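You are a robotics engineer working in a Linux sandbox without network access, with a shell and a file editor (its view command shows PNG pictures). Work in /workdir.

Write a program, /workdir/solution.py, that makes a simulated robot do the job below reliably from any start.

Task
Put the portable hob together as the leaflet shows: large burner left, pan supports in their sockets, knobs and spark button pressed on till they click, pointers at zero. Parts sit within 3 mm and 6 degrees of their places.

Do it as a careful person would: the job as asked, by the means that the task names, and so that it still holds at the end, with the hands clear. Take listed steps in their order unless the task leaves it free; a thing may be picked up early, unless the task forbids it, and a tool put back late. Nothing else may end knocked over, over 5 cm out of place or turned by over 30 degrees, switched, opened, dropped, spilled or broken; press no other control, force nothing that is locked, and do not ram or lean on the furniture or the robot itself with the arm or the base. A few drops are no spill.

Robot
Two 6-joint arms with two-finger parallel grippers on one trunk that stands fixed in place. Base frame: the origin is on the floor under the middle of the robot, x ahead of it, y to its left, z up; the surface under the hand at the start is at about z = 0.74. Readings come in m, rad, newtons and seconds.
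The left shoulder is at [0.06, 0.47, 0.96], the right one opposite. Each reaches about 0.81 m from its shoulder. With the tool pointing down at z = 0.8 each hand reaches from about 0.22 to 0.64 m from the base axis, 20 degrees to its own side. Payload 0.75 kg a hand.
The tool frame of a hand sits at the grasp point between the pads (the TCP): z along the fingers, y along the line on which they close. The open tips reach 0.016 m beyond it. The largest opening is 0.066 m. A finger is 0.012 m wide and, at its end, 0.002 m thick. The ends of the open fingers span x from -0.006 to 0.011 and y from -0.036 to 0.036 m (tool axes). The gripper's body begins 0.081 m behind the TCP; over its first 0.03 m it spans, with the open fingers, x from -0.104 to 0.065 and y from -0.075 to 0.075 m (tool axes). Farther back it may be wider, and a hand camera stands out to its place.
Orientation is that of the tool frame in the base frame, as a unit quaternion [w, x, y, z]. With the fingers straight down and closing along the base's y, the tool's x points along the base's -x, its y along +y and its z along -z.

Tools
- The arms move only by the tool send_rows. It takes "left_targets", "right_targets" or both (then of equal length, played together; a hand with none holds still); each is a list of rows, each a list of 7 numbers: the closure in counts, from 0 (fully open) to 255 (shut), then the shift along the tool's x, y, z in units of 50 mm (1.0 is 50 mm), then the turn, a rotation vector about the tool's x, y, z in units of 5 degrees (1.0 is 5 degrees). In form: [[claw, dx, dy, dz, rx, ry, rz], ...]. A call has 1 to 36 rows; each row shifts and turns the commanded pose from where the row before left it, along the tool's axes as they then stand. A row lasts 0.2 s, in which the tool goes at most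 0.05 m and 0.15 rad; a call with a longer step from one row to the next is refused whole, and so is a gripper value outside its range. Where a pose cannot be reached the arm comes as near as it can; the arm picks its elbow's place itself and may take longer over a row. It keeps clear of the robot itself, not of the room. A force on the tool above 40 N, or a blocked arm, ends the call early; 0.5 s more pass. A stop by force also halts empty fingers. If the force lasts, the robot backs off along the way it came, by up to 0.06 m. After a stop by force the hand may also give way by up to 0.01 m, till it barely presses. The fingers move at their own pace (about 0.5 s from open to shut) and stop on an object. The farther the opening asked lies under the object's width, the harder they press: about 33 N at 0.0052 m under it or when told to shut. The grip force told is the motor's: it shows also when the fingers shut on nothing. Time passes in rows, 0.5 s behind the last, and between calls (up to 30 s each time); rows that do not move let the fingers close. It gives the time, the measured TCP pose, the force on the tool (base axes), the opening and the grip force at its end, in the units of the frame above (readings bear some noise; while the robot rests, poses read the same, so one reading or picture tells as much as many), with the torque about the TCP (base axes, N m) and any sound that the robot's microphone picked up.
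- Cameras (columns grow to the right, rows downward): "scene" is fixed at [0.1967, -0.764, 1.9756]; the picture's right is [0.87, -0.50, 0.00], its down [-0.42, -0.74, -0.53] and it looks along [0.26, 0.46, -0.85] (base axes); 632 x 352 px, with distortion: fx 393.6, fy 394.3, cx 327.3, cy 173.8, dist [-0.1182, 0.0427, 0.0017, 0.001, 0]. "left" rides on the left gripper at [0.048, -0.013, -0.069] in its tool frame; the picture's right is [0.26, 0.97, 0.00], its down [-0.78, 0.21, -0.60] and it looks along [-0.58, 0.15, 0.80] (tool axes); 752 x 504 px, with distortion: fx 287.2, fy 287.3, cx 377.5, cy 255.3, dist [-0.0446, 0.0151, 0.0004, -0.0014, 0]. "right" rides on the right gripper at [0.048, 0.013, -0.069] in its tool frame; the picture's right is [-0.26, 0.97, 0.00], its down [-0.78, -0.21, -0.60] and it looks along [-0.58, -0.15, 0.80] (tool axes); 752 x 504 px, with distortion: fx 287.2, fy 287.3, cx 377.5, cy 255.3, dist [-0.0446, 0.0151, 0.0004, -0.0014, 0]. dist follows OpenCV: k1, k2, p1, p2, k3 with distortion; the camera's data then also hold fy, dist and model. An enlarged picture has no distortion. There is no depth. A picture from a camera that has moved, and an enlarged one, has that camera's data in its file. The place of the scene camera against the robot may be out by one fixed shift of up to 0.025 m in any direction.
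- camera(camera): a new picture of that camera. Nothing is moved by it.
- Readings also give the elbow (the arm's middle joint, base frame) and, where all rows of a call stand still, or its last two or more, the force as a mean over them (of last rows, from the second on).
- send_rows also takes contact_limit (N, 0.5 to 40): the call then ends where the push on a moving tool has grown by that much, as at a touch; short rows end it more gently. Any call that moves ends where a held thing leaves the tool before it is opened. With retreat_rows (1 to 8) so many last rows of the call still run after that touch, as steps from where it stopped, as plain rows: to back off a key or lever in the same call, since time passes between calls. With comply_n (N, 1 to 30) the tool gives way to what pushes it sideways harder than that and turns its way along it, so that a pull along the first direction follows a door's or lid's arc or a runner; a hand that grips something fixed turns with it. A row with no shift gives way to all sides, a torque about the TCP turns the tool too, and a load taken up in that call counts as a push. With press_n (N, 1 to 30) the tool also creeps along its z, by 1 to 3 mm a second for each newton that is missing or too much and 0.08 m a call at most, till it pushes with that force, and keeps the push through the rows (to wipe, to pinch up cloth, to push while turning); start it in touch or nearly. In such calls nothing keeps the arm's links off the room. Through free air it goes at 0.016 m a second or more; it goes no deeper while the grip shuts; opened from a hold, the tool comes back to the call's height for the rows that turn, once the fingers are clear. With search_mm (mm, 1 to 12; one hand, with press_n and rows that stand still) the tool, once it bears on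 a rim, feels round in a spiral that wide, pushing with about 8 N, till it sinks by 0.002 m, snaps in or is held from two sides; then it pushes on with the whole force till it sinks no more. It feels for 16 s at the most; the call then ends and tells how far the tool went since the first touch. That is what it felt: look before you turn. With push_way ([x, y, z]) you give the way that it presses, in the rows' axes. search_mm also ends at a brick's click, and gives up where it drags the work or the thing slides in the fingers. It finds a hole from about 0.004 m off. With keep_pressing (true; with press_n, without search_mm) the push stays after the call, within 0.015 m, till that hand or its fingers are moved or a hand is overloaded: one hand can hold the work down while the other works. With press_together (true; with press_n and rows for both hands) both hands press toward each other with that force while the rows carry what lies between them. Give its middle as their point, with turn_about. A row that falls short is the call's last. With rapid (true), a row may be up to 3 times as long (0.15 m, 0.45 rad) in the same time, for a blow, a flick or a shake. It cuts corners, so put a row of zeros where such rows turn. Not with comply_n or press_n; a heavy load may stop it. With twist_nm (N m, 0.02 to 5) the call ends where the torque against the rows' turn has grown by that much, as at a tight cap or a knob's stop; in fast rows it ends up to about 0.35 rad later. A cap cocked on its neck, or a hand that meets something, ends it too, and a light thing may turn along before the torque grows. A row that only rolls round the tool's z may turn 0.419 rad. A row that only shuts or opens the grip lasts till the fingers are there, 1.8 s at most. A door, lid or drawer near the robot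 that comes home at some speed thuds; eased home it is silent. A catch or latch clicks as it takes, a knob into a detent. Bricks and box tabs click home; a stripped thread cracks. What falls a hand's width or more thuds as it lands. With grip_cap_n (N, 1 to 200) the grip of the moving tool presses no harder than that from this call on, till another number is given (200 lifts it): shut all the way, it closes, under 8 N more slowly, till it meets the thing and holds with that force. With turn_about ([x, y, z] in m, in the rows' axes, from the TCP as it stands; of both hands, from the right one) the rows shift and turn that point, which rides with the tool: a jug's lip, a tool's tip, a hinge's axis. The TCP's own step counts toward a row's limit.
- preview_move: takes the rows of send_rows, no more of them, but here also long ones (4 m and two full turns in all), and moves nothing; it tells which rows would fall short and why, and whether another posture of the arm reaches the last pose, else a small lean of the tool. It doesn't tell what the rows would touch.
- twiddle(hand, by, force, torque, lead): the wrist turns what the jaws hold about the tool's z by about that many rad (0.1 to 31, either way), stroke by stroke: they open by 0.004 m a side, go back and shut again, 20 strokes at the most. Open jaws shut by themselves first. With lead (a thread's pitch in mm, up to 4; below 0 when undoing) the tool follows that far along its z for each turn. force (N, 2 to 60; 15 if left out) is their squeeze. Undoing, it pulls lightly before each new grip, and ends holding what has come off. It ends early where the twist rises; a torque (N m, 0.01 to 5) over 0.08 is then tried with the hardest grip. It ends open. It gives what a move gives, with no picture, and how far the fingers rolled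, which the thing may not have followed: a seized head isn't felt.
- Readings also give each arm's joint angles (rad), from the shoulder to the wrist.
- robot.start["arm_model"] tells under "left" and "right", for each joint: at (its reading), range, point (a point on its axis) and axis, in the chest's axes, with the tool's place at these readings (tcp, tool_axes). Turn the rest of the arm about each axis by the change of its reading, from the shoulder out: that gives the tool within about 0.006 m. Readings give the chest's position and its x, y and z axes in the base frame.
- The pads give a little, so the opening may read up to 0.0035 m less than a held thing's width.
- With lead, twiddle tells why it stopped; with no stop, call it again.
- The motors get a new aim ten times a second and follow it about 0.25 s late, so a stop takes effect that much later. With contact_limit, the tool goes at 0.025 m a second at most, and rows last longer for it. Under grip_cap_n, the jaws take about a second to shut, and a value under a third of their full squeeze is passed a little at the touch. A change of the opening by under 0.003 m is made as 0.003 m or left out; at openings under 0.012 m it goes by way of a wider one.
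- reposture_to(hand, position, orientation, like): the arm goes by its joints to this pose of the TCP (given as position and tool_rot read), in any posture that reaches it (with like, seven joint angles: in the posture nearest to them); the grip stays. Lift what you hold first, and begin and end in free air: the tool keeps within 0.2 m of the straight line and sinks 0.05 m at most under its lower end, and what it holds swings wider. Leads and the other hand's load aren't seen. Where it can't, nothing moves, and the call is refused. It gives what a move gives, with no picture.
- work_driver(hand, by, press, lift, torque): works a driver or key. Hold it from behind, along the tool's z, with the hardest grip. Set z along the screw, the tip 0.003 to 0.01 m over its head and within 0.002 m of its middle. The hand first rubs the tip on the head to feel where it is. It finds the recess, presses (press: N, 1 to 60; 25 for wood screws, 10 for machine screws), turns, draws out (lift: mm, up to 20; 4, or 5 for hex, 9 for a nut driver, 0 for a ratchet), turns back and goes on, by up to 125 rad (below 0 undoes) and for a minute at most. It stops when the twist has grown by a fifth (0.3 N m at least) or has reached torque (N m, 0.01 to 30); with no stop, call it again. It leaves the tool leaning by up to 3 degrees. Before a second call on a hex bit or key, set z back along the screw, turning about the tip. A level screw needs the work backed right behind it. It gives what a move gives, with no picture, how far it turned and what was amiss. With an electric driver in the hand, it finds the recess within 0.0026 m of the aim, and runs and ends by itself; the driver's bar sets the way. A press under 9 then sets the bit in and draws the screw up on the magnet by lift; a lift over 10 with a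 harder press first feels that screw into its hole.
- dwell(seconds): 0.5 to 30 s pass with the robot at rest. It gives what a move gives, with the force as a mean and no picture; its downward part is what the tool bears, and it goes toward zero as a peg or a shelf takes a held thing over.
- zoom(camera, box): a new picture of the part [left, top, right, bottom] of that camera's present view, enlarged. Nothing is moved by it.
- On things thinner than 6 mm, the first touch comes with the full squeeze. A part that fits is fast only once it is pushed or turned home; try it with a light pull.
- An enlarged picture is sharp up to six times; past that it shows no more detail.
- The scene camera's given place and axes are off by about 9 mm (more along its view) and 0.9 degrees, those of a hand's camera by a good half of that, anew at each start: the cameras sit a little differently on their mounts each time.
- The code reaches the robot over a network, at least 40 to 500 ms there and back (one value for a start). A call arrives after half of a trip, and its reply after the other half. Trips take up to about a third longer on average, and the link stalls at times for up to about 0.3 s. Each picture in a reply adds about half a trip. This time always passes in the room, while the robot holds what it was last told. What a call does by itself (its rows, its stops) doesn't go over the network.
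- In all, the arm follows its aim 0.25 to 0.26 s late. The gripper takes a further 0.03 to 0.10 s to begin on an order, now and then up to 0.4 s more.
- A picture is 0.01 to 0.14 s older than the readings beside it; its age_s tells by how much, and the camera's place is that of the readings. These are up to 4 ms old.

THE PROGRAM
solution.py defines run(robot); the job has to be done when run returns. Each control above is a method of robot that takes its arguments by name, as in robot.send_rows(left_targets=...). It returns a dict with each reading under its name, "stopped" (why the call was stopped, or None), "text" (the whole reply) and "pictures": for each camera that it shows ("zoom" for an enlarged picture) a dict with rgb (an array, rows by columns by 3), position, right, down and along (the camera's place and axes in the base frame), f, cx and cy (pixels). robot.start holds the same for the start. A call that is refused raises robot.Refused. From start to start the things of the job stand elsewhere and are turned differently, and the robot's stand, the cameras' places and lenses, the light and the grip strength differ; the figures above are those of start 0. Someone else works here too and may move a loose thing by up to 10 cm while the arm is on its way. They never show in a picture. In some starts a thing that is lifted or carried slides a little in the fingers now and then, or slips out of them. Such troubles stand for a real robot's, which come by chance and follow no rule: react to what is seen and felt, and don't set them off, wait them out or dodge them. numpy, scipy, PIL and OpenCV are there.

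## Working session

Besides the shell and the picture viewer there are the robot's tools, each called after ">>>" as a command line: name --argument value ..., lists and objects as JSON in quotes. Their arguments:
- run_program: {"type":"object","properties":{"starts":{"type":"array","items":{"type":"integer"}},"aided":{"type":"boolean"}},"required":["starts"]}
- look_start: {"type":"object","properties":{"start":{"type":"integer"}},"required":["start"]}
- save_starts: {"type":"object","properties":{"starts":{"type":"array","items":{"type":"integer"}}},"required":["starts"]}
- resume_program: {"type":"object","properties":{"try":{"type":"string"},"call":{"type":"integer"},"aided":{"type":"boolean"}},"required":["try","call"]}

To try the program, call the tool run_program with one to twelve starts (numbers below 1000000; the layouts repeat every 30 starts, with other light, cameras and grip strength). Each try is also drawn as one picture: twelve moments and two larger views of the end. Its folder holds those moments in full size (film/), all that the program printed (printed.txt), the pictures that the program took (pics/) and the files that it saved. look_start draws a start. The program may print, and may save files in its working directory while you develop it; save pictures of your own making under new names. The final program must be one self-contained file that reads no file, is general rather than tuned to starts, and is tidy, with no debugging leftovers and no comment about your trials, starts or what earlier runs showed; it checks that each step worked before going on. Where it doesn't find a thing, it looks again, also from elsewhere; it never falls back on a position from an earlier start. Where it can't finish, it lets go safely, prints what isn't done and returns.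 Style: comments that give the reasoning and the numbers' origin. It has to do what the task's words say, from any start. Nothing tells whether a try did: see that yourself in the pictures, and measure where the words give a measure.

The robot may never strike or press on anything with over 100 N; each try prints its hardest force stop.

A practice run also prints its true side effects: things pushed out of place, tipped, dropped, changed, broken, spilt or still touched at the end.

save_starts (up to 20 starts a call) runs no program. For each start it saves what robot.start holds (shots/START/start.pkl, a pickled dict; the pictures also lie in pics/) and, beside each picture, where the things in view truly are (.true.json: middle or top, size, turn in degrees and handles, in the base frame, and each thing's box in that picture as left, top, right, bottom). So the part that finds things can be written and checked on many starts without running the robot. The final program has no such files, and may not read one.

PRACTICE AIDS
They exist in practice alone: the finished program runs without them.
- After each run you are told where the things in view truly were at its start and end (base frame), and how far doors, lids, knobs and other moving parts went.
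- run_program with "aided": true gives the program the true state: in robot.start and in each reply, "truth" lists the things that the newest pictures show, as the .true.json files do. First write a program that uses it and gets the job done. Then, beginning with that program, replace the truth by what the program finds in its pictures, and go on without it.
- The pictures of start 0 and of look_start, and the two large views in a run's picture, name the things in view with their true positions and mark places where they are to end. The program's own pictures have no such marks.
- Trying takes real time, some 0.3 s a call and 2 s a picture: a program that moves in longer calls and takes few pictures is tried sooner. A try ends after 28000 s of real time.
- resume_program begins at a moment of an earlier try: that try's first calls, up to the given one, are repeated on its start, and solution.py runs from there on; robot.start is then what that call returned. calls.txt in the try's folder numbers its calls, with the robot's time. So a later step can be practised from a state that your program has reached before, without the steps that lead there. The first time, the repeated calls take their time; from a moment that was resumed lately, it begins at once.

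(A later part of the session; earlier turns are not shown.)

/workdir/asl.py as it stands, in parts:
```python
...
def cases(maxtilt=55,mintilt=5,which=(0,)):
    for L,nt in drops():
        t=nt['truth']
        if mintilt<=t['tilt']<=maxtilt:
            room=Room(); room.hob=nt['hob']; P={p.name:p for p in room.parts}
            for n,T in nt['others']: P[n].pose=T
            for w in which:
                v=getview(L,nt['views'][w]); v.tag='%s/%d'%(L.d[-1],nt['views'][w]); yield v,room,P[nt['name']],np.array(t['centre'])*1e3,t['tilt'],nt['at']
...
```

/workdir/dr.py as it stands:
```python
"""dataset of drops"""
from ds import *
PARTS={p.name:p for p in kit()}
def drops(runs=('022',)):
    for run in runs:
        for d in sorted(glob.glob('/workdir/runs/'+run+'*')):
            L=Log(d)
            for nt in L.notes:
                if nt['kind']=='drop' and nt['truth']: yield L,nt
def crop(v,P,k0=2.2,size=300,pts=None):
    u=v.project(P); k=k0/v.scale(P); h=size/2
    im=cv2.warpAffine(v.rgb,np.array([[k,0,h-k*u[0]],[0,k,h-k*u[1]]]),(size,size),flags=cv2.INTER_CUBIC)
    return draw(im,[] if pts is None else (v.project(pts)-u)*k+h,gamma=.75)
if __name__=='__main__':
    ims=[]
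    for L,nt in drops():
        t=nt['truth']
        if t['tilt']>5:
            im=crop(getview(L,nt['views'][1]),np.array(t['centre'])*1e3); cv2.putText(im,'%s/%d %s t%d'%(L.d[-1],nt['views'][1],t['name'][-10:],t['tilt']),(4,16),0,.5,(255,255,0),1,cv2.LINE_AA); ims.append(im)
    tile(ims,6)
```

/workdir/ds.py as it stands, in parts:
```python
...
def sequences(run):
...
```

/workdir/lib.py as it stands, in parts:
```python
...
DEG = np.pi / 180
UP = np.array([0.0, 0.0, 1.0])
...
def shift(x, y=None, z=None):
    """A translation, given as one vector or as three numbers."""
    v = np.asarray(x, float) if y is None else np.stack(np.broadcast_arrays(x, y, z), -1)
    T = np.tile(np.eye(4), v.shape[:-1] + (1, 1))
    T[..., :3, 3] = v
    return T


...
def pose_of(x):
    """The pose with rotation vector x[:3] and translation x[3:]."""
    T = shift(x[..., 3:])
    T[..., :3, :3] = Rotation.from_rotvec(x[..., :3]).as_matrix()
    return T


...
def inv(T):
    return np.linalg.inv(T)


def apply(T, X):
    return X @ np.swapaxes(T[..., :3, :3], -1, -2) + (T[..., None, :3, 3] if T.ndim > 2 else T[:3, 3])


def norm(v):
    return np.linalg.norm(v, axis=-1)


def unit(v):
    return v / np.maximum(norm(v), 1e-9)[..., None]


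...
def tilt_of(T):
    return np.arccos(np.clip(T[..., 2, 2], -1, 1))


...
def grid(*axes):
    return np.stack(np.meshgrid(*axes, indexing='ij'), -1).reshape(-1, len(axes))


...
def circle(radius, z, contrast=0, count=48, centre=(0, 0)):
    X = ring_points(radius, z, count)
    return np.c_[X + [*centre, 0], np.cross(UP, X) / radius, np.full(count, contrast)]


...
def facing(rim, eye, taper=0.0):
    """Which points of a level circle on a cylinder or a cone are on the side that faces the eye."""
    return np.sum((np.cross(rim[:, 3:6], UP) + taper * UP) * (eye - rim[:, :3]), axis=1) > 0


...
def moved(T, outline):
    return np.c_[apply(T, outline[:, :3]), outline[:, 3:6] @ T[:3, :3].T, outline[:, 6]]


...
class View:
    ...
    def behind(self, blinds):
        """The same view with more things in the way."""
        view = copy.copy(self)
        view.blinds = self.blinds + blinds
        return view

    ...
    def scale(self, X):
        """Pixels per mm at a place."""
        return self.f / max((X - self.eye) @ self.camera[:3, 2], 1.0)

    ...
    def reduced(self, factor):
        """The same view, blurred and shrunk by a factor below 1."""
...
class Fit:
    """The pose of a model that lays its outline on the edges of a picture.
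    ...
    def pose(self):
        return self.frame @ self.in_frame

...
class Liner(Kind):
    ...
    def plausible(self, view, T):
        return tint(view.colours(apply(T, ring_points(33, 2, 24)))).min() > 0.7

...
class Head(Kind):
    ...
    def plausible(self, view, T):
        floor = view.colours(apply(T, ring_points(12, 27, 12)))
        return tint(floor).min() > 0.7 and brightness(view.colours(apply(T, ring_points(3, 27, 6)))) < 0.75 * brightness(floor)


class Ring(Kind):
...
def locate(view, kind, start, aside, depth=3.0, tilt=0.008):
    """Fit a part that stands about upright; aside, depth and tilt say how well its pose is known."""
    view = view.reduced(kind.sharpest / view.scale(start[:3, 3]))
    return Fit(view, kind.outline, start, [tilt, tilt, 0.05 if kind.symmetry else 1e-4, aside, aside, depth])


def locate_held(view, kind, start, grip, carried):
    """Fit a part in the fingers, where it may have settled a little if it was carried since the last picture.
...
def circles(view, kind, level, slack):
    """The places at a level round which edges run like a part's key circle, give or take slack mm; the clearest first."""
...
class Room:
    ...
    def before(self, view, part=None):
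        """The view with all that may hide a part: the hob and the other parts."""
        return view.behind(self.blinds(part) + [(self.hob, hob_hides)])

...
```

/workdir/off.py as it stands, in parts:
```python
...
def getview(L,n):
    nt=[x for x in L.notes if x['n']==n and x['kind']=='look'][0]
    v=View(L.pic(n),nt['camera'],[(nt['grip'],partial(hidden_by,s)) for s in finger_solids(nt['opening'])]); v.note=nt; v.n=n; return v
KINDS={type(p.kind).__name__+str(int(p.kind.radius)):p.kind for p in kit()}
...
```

View /workdir/v/m.png

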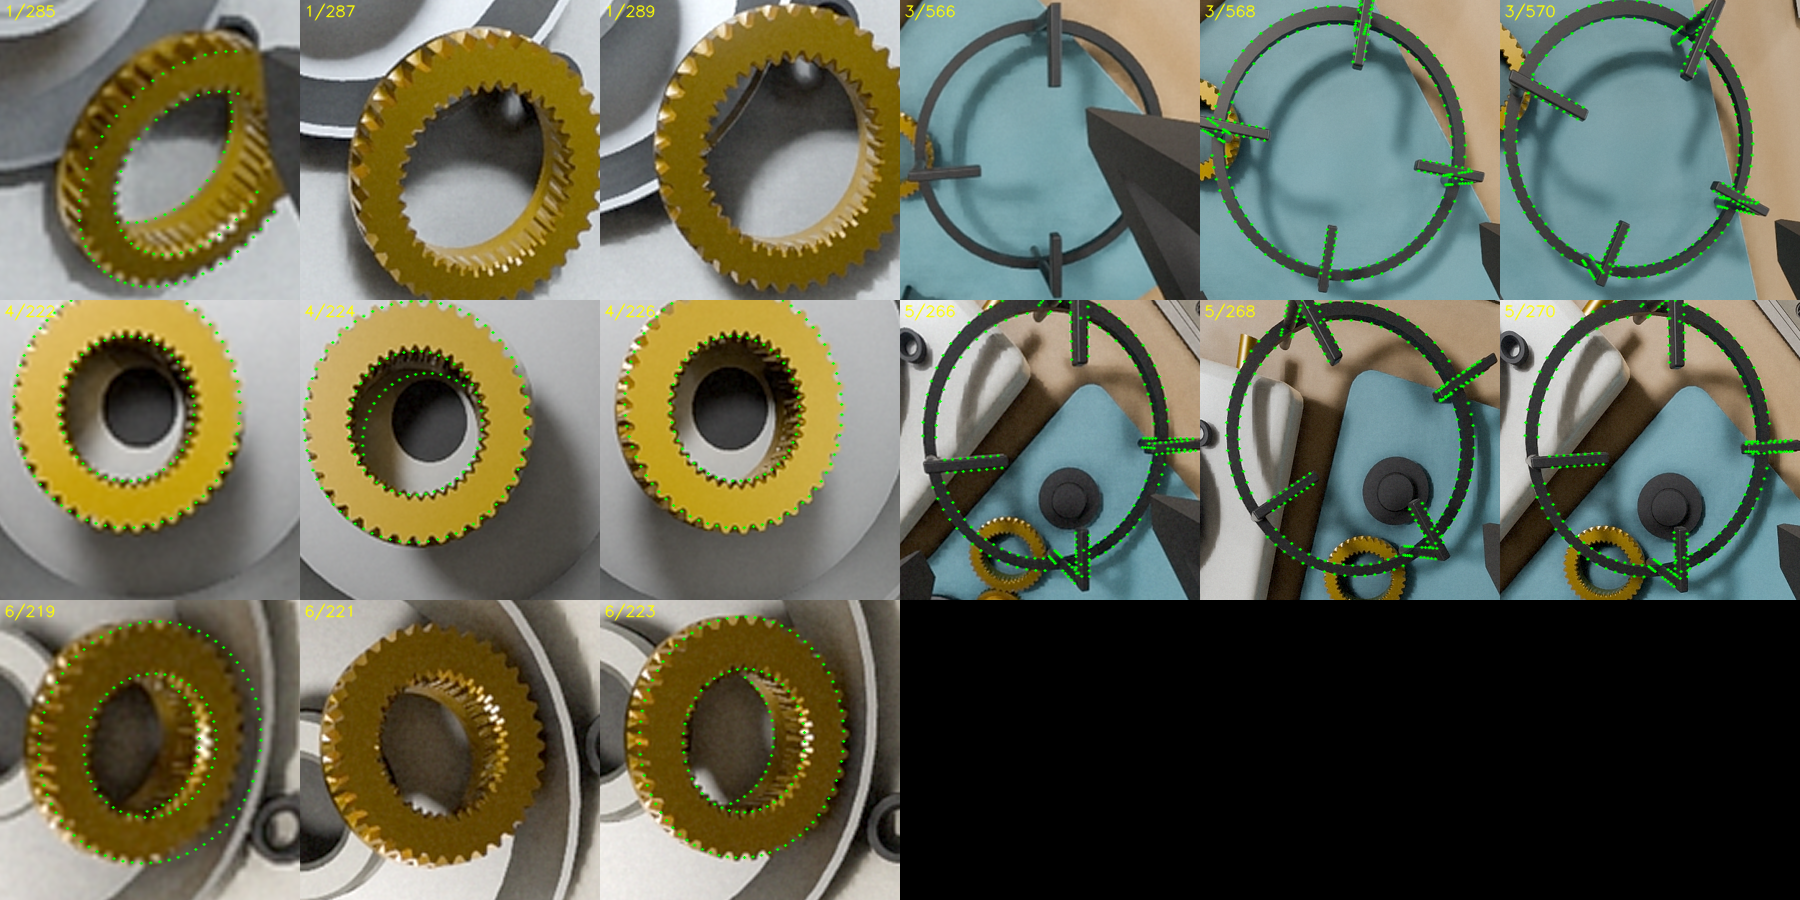

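```bash
cd /workdir && cat > t.py <<'E'
from asl import *
import itertools,sys,lib
A=Ring.outline
def B(s,eye):
    f=circle(s.radius-.3,5,0,72); return np.vstack([A(s,eye),f[facing(f,eye,-.15)]])
def C(s,eye):
    foot = circle(s.bore + 1, 0, 0, 48)
    foot = foot[norm(foot[:, :2] + (eye[:2] - foot[:, :2]) * 16 / eye[2]) < s.bore - 0.5]
    o=circle(s.radius-.7,15.5,0,72); f=circle(s.radius-.3,5,0,72)
    return np.vstack([np.where(facing(o,eye)[:,None],f,o),circle(s.bore + 0.7, 15.5, 0, 48),foot])
def aslant(view,kind,places,bl,n):
    radius, height = kind.key
    leans = grid(np.arange(-4, 5), np.arange(-4, 5), [0], [0], [0], [0]) * 15 * DEG
    leans = pose_of(leans[norm(leans) < 1.1]); fits=[]
    for middle in places + height * UP:
        small=view.reduced(min(kind.sharpest,bl/radius)/view.scale(middle))
        ray = unit(middle - view.eye)
        steps = np.linspace(-0.24, 0.24, 7) * radius
        shifts = shift((grid(steps, steps, [0])[:, None] + np.arange(-30, 31, 15)[:, None] * ray).reshape(-1, 3))
        starts, scores = [], []
        for T in shift(middle) @ leans[leans[:, :3, 2] @ ray < -0.5] @ shift(-height * UP):
            outline = moved(T, kind.outline(apply(inv(T), view.eye)))
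            match = small.match(outline[::1 + len(outline) // 80], shifts, 1)
            starts.append(shifts[np.argmax(match)] @ T); scores.append(match.max())
        starts = np.array(starts)[np.argsort(scores)[::-1]]
        for _ in range(n):
            T=starts[0]; starts=starts[tilt_of(inv(T)@starts)>20*DEG]
            if kind.plausible(view,T): fits.append(locate(view,kind,T,1.5,8,.1))
    return sorted(fits,key=lambda f:-f.support)
items=[x for x in cases(mintilt=0,which=(0,1,2)) if isinstance(x[2].kind,Ring)]
items=[x for x in items if x[4]>0]+[x for x in items if x[4]==0][::3]
for v,room,part,c,tilt,at in items:
    k=part.kind; vb=room.before(v); level=c[2]-k.height/2
    pl=circles(vb,k,level,max(.12*k.radius,1.5)); d=norm((pl-c)[:,:2]); out=[]
    for m in (A,B,C):
        Ring.outline=m
        fits=aslant(vb,k,pl[d<25][:1],25,3)
        desc=lambda f:'s%.2f t%2.0f az%4.0f'%(f.support,tilt_of(f.pose)/DEG,np.arctan2(f.pose[1,2],f.pose[0,2])/DEG)
        out.append(' '.join(desc(f) for f in fits[:2]))
    print('%-6s'%v.tag,'%2d'%tilt,' | '.join(out))
E
python t.py
```

```text
1/285  22 s0.70 t55 az 131 s0.70 t10 az -98 | s0.77 t21 az -72 s0.46 t47 az 123 | s0.85 t23 az -70 s0.84 t23 az -71
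1/287  22 s0.62 t21 az -67 s0.58 t31 az -57 | s0.68 t21 az -66 s0.54 t24 az 157 | s0.78 t23 az -68 s0.73 t23 az -67
1/289  22 s0.62 t24 az -70 s0.55 t11 az-176 | s0.55 t11 az-176 s0.54 t 6 az -86 | s0.77 t22 az -67 s0.68 t23 az -68
4/222  11 s0.93 t10 az  51 s0.92 t17 az  49 | s0.93 t10 az  51 s0.85 t10 az -18 | s0.92 t10 az  -1 s0.90 t 8 az  63
4/224  11 s0.85 t13 az  56 s0.83 t13 az  -6 | s0.88 t10 az  12 s0.85 t12 az  56 | s0.89 t11 az   2 s0.83 t10 az  32
4/226  11 s0.89 t11 az  29 s0.82 t 9 az  81 | s0.88 t11 az  30 s0.83 t 9 az  62 | s0.87 t11 az  32 s0.86 t10 az  42
6/219  28 s0.66 t 7 az-114 s0.56 t26 az-159 | s0.62 t 6 az-106 s0.62 t 6 az-119 | s0.62 t35 az  51 s0.59 t 4 az -66
6/221  28 s0.62 t14 az-132 s0.55 t 6 az  82 | s0.57 t 7 az  59 s0.55 t 6 az  82 | s0.78 t29 az  70 s0.59 t 6 az  75
6/223  28 s0.71 t17 az  48 s0.67 t14 az-122 | s0.68 t18 az  48 s0.67 t 3 az-168 | s0.67 t 3 az-168 s0.62 t13 az-122
0/196   0 s0.83 t 3 az  77 s0.79 t 5 az  58 | s0.83 t 3 az  77 s0.79 t 5 az  58 | s0.84 t 5 az 115 s0.83 t 3 az  77
0/214   0 s0.88 t 5 az  49 s0.84 t 9 az 123 | s0.88 t 5 az  49 s0.84 t 9 az 123 | s0.86 t 2 az  63 s0.84 t 6 az  51
1/303   0 s0.86 t 4 az  -9 s0.82 t10 az  14 | s0.86 t 4 az  -9 s0.85 t12 az-161 | s0.88 t 4 az  -5 s0.83 t 2 az  41
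3/404   0 s0.87 t 3 az  25 s0.86 t 4 az  22 | s0.87 t 3 az  25 s0.81 t 4 az -28 | s0.88 t 5 az  31 s0.87 t 3 az  25
3/422   0 s0.86 t 3 az -11 s0.82 t13 az 124 | s0.86 t 3 az -11 s0.83 t 8 az  23 | s0.89 t 2 az-147 s0.87 t 1 az  72
4/204   0 s0.81 t23 az  91 s0.81 t 0 az-176 | s0.84 t43 az  87 s0.80 t24 az  89 | s0.89 t 1 az-155 s0.79 t47 az  89
5/192   0 s0.83 t 3 az 111 s0.75 t 4 az  39 | s0.83 t 3 az 111 s0.80 t 4 az-167 | s0.83 t 3 az 111 s0.80 t 5 az  72
6/201   0 s0.83 t14 az 108 s0.82 t14 az 102 | s0.83 t14 az 108 s0.82 t14 az 102 | s0.90 t 0 az-102 s0.90 t 1 az 166
```

```bash
cd /workdir && wc -l ev*.py && for f in ev5.py ev7.py ev8.py ev9.py; do echo "== $f"; cat $f; done; ls runs | tr '\n' ' '
```

```text
   31 ev.py
   23 ev1.py
   30 ev2.py
   28 ev3.py
   37 ev4.py
   15 ev5.py
   16 ev6.py
   14 ev7.py
   16 ev8.py
   35 ev9.py
  245 total
== ev5.py
"""errors of the poses the runs themselves found"""
from ds import *
import sys,pickle
R={}
for run in sys.argv[1:]:
    HB=pickle.load(open('/tmp/hob%s.pkl'%run,'rb'))
    for s in sequences(run):
        for st in s['steps']:
            if 'true' in st:
                H=HB[s['tag'],st['n']][0] if (s['tag'],st['n']) in HB else st['hob']
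                R.setdefault((s['kind'],st['phase']),[]).append((*(apply(inv(H),st['pose'][:3,3])-st['true']),tilt_of(inv(H)@st['pose'])/DEG-st['tilt'],st['support'],s['tag'],st['n']))
for key in sorted(R):
    if key[1]!='held': continue
    r=R[key]; e=np.array([x[:5] for x in r]); w=np.argsort(-norm(e[:,:2]))[:3]
    print('%-9s'%key[0],len(r),'lat',np.percentile(norm(e[:,:2]),[50,90,97,100]).round(1),'z',np.percentile(e[:,2],[0,5,95,100]).round(1),'tilt',np.percentile(abs(e[:,3]),[50,90,100]).round(1),'sup',np.percentile(e[:,4],[0,5,50]),[(r[i][5][2:].replace('_start','/'),r[i][6]) for i in w])
== ev7.py
"""final approach of the picks"""
import sys,glob,re,os,numpy as np,collections
C=collections.Counter()
for run in sys.argv[1:]:
  for d in sorted(glob.glob('/workdir/runs/'+run+'*')):
    seq=[]; name=''
    for l in open(d+'/log.txt'):
        if ' ROUTE ' in l: name=re.search(r'ROUTE (.*?) (left|right) az',l)[1]
        if ' fit ' in l: seq=[]
        elif ' mv ' in l: seq.append([[float(x) for x in g.split()] for g in re.findall(r'\[(.*?)\]',l)[:2]])
        elif 'opening (0,)' in l:
            C[len(seq)]+=1
            if len(seq)>2: print(os.path.basename(d)[2:],l.split()[0],name,' '.join('%+.0f:(%.0f %.0f %.1f)'%(b[2],*e) for b,e in seq))
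print(sorted(C.items()))
== ev8.py
"""things that moved while off the hob and not held"""
from ds import *
import sys
for run in sys.argv[1:]:
  for d in sorted(glob.glob('/workdir/runs/'+run+'*')):
    L=Log(d); known=[]; routes=[(int(l.split()[0][1:]),re.search(r'ROUTE (.*?) (left|right) az',l)[1]) for l in open(d+'/log.txt') if ' ROUTE ' in l]
    for n,r in [(0,L.start)]+[(l[0],l[3]) for l in L.log]:
        for t in r.get('truth') or []:
            if 'yaw' not in t: continue
            p=np.array(t['centre'])*1e3
            if t['name'] in BYNAME and t['foot_top_z'][0]>.7555: continue
            c=[k for k in known if k['name']==t['name'] and norm(k['p']-p)<(112 if n>40 else 60 if 'knob' in t['name'] else 105)]
            if not c: known.append(dict(name=t['name'],p=p,yaw=t['yaw'],n=n)); continue
            k=min(c,key=lambda k:norm(k['p']-p))
            if norm(k['p']-p)>3 or t['tilt']>3 and t['name'] in BYNAME: print(os.path.basename(d)[2:],'n%d-%d'%(k['n'],n),t['name'],k['p'][:2].astype(int),'by',(p-k['p']).astype(int),'yaw',t['yaw']-k['yaw'],'tilt',t['tilt'],'| during',[x[1] for x in routes if x[0]<n][-1:])
            k.update(p=p,yaw=t['yaw'],n=n)
== ev9.py
"""review pictures: hob support and seat offsets against truth"""
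from ds import *
import sys
from multiprocessing import Pool
cv2.setNumThreads(1)
def run(d):
    L=Log(d); TH=true_hobs(L); out=[]; lines=open(d+'/log.txt').read().split('\n')
    first=[int(l.split()[0][1:]) for l in lines if 'SEATED? left knob True' in l][0]
    parts=kit()
    for l in lines:
        if 'SEATED?' not in l: continue
        n=int(l.split()[0][1:]); p=[p for p in parts if p.name in l][0]
        if n not in L.file or n not in TH or not(n>first or 'support' in p.name and 'True' in l): continue
        v=getview(L,n); H=v.note['hob']; F=H@inv(TH[n])
        done=parts if n>first else parts[:parts.index(p)+1]
        res=[]
        for mode in(0,1):
            bl=[(H@o.seat,o.kind.hides) for o in done if mode or 'support' not in o.name]
            f=Fit(v.behind(bl),hob_outline,H,[.006,.006,.006,3,3,1.5],H@p.seat)
            hob=f.pose if f.support>.6 and f.count>15 else H
            seat=hob@p.seat; vv=v.behind([b for b,o in zip([(H@o.seat,o.kind.hides) for o in done],done) if o is not p and (mode or 'support' not in o.name)]+[(H,hob_hides)])
            snug=locate(vv,p.kind,seat,1.2,.3,.003); k=type(p.kind).__name__+str(int(p.kind.radius))
            tr=[apply(inv(TH[n]),tpos(t,k))-p.seat[:3,3] for t in L.by[n][3]['truth'] if t['name']==NAMES[k]]
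            tr=min(tr,key=norm) if tr else np.full(3,np.nan)
            m=apply(inv(hob),snug.pose[:3,3])-p.seat[:3,3]
            res+=[f.support,f.count,snug.support,snug.count,norm(m[:2]),norm((m-tr)[:2])]
        out.append((os.path.basename(d),n,k,res,norm(tr[:2])))
    return out
if __name__=='__main__':
    R=sum(Pool(2).map(run,sorted(glob.glob('runs/019*')+glob.glob('runs/020*'))),[])
    for k in sorted({r[2] for r in R}):
        A=np.array([r[3] for r in R if r[2]==k])
        for m in(0,6): print(k,len(A),'new' if m else 'old','hob sup',np.percentile(A[:,m],[0,10,50]),'n',np.percentile(A[:,m+1],[0,50]),'sup',np.percentile(A[:,m+2],[0,50]),'n',np.percentile(A[:,m+3],[0,50]),'aside',np.percentile(A[:,m+4],[50,100]),'err',np.nanpercentile(A[:,m+5],[50,90,100]))
    for r in R:
        if r[3][8]<.58 or r[3][6]<.62 or r[3][11]>1.5 or r[3][10]>2.2: print(r[:3],np.array(r[3]),'%.1f'%r[4])
002_start1 004_start13 005_start0 006_start0 007_start3 007_start7 008_start0 009_start0 009_start13 009_start21 009_start5 010_start0 010_start21 011_start0 012_start0 012_start1 012_start2 012_start4 013_start0 013_start1 013_start2 013_start4 014_start6 014_start7 014_start8 014_start9 015_start0 015_start1 015_start2 015_start3 016_start0 016_start1 016_start2 016_start3 016_start4 016_start5 016_start6 016_start7 017_start1 017_start10 017_start11 017_start5 017_start8 017_start9 018_start12 018_start13 018_start27 018_start9 019_start10 019_start14 019_start15 019_start16 019_start17 019_start9 020_start18 020_start19 020_start20 020_start21 020_start22 020_start23 020_start24 020_start25 020_start26 020_start27 020_start28 020_start29 021_start30 021_start31 021_start32 021_start33 021_start34 021_start35 021_start36 021_start37 021_start38 021_start41 021_start42 021_start43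 022_start0 022_start1 022_start3 022_start4 022_start5 022_start6 
```

```bash
cd /workdir && cat > ev10.py <<'E'
"""ring outline variants on the logged pick / held / seat pictures"""
from ds import *
import sys
from multiprocessing import Pool
cv2.setNumThreads(1)
A=Ring.outline
def C(s,eye):
    foot = circle(s.bore + 1, 0, 0, 48)
    foot = foot[norm(foot[:, :2] + (eye[:2] - foot[:, :2]) * 16 / eye[2]) < s.bore - 0.5]
    o=circle(s.radius-.7,15.5,0,72); f=circle(s.radius-.3,5,0,72)
    return np.vstack([np.where(facing(o,eye)[:,None],f,o),circle(s.bore + 0.7, 15.5, 0, 48),foot])
def run(r):
    out=[]
    for s in sequences(r):
        if not s['kind'].startswith('Ring'): continue
        k=KINDS[s['kind']]; seen=set()
        for st in s['steps']:
            if 'true' not in st or st['n'] in seen or st['tilt']>3: continue
            seen.add(st['n']); v=getview(s['L'],st['n']); H=st['hob']; v=v.behind([(H,hob_hides)]); res=[]
            f=Fit(v.behind([(T,KINDS[n].hides) for T,n in st['others']]+[(st['pose'],k.hides)]),hob_outline,H,[.006,.006,.006,3,3,1.5],H@shift(s['goal'])) if st['phase']!='pick' else None
            if f and f.support>.6 and f.count>15: H=f.pose
            for m in (A,C):
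                Ring.outline=m
                fit=locate_held(v,k,st['start'],st['grip'],True) if st['held'] else locate(v,k,st['start'],2,2) if st['phase']=='pick' else locate(v,k,st['start'],1.2,.3,.003)
                e=apply(inv(H),fit.pose[:3,3])-st['true']; res+=[fit.support,norm(e[:2]),e[2],*fit.pose[:3,3]]
            out.append((st['phase'],res))
    return out
if __name__=='__main__':
    R=sum(Pool(2).map(run,['020','021']),[])
    for ph in ('pick','held','after'):
        X=np.array([r for p,r in R if p==ph])
        for m in (0,6): print(ph,len(X),'AC'[m//6],'sup',np.percentile(X[:,m],[0,10,50]),'lat',np.percentile(X[:,m+1],[50,90,100]),'z',np.percentile(X[:,m+2],[0,10,50,90,100]))
        print('  diff',np.percentile(norm(X[:,3:6]-X[:,9:12]),[50,90,100]))
E
time python ev10.py
```

```text
pick 87 A sup [0.13 0.65 0.79] lat [ 1.1   2.7  36.42] z [-2.29 -1.2   0.48  1.49  2.25]
pick 87 C sup [0.13 0.65 0.79] lat [ 1.09  2.7  36.42] z [-2.29 -1.2   0.39  1.4   2.25]
  diff [0.   0.11 0.6 ]
held 169 A sup [0.56 0.63 0.72] lat [0.71 1.21 1.99] z [-1.53 -0.72  0.03  0.98  1.93]
held 169 C sup [0.56 0.62 0.72] lat [0.7  1.12 1.95] z [-1.53 -0.72  0.03  0.92  1.63]
  diff [0.   0.   1.03]
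after 43 A sup [0.43 0.57 0.75] lat [0.74 1.13 2.11] z [-1.51 -0.26 -0.07  0.12  0.25]
after 43 C sup [0.43 0.57 0.7 ] lat [0.74 1.13 2.11] z [-1.51 -0.26 -0.06  0.11  0.25]
  diff [0.   0.   0.27]
real	1m25.266s
user	2m18.957s
sys	0m2.740s
```

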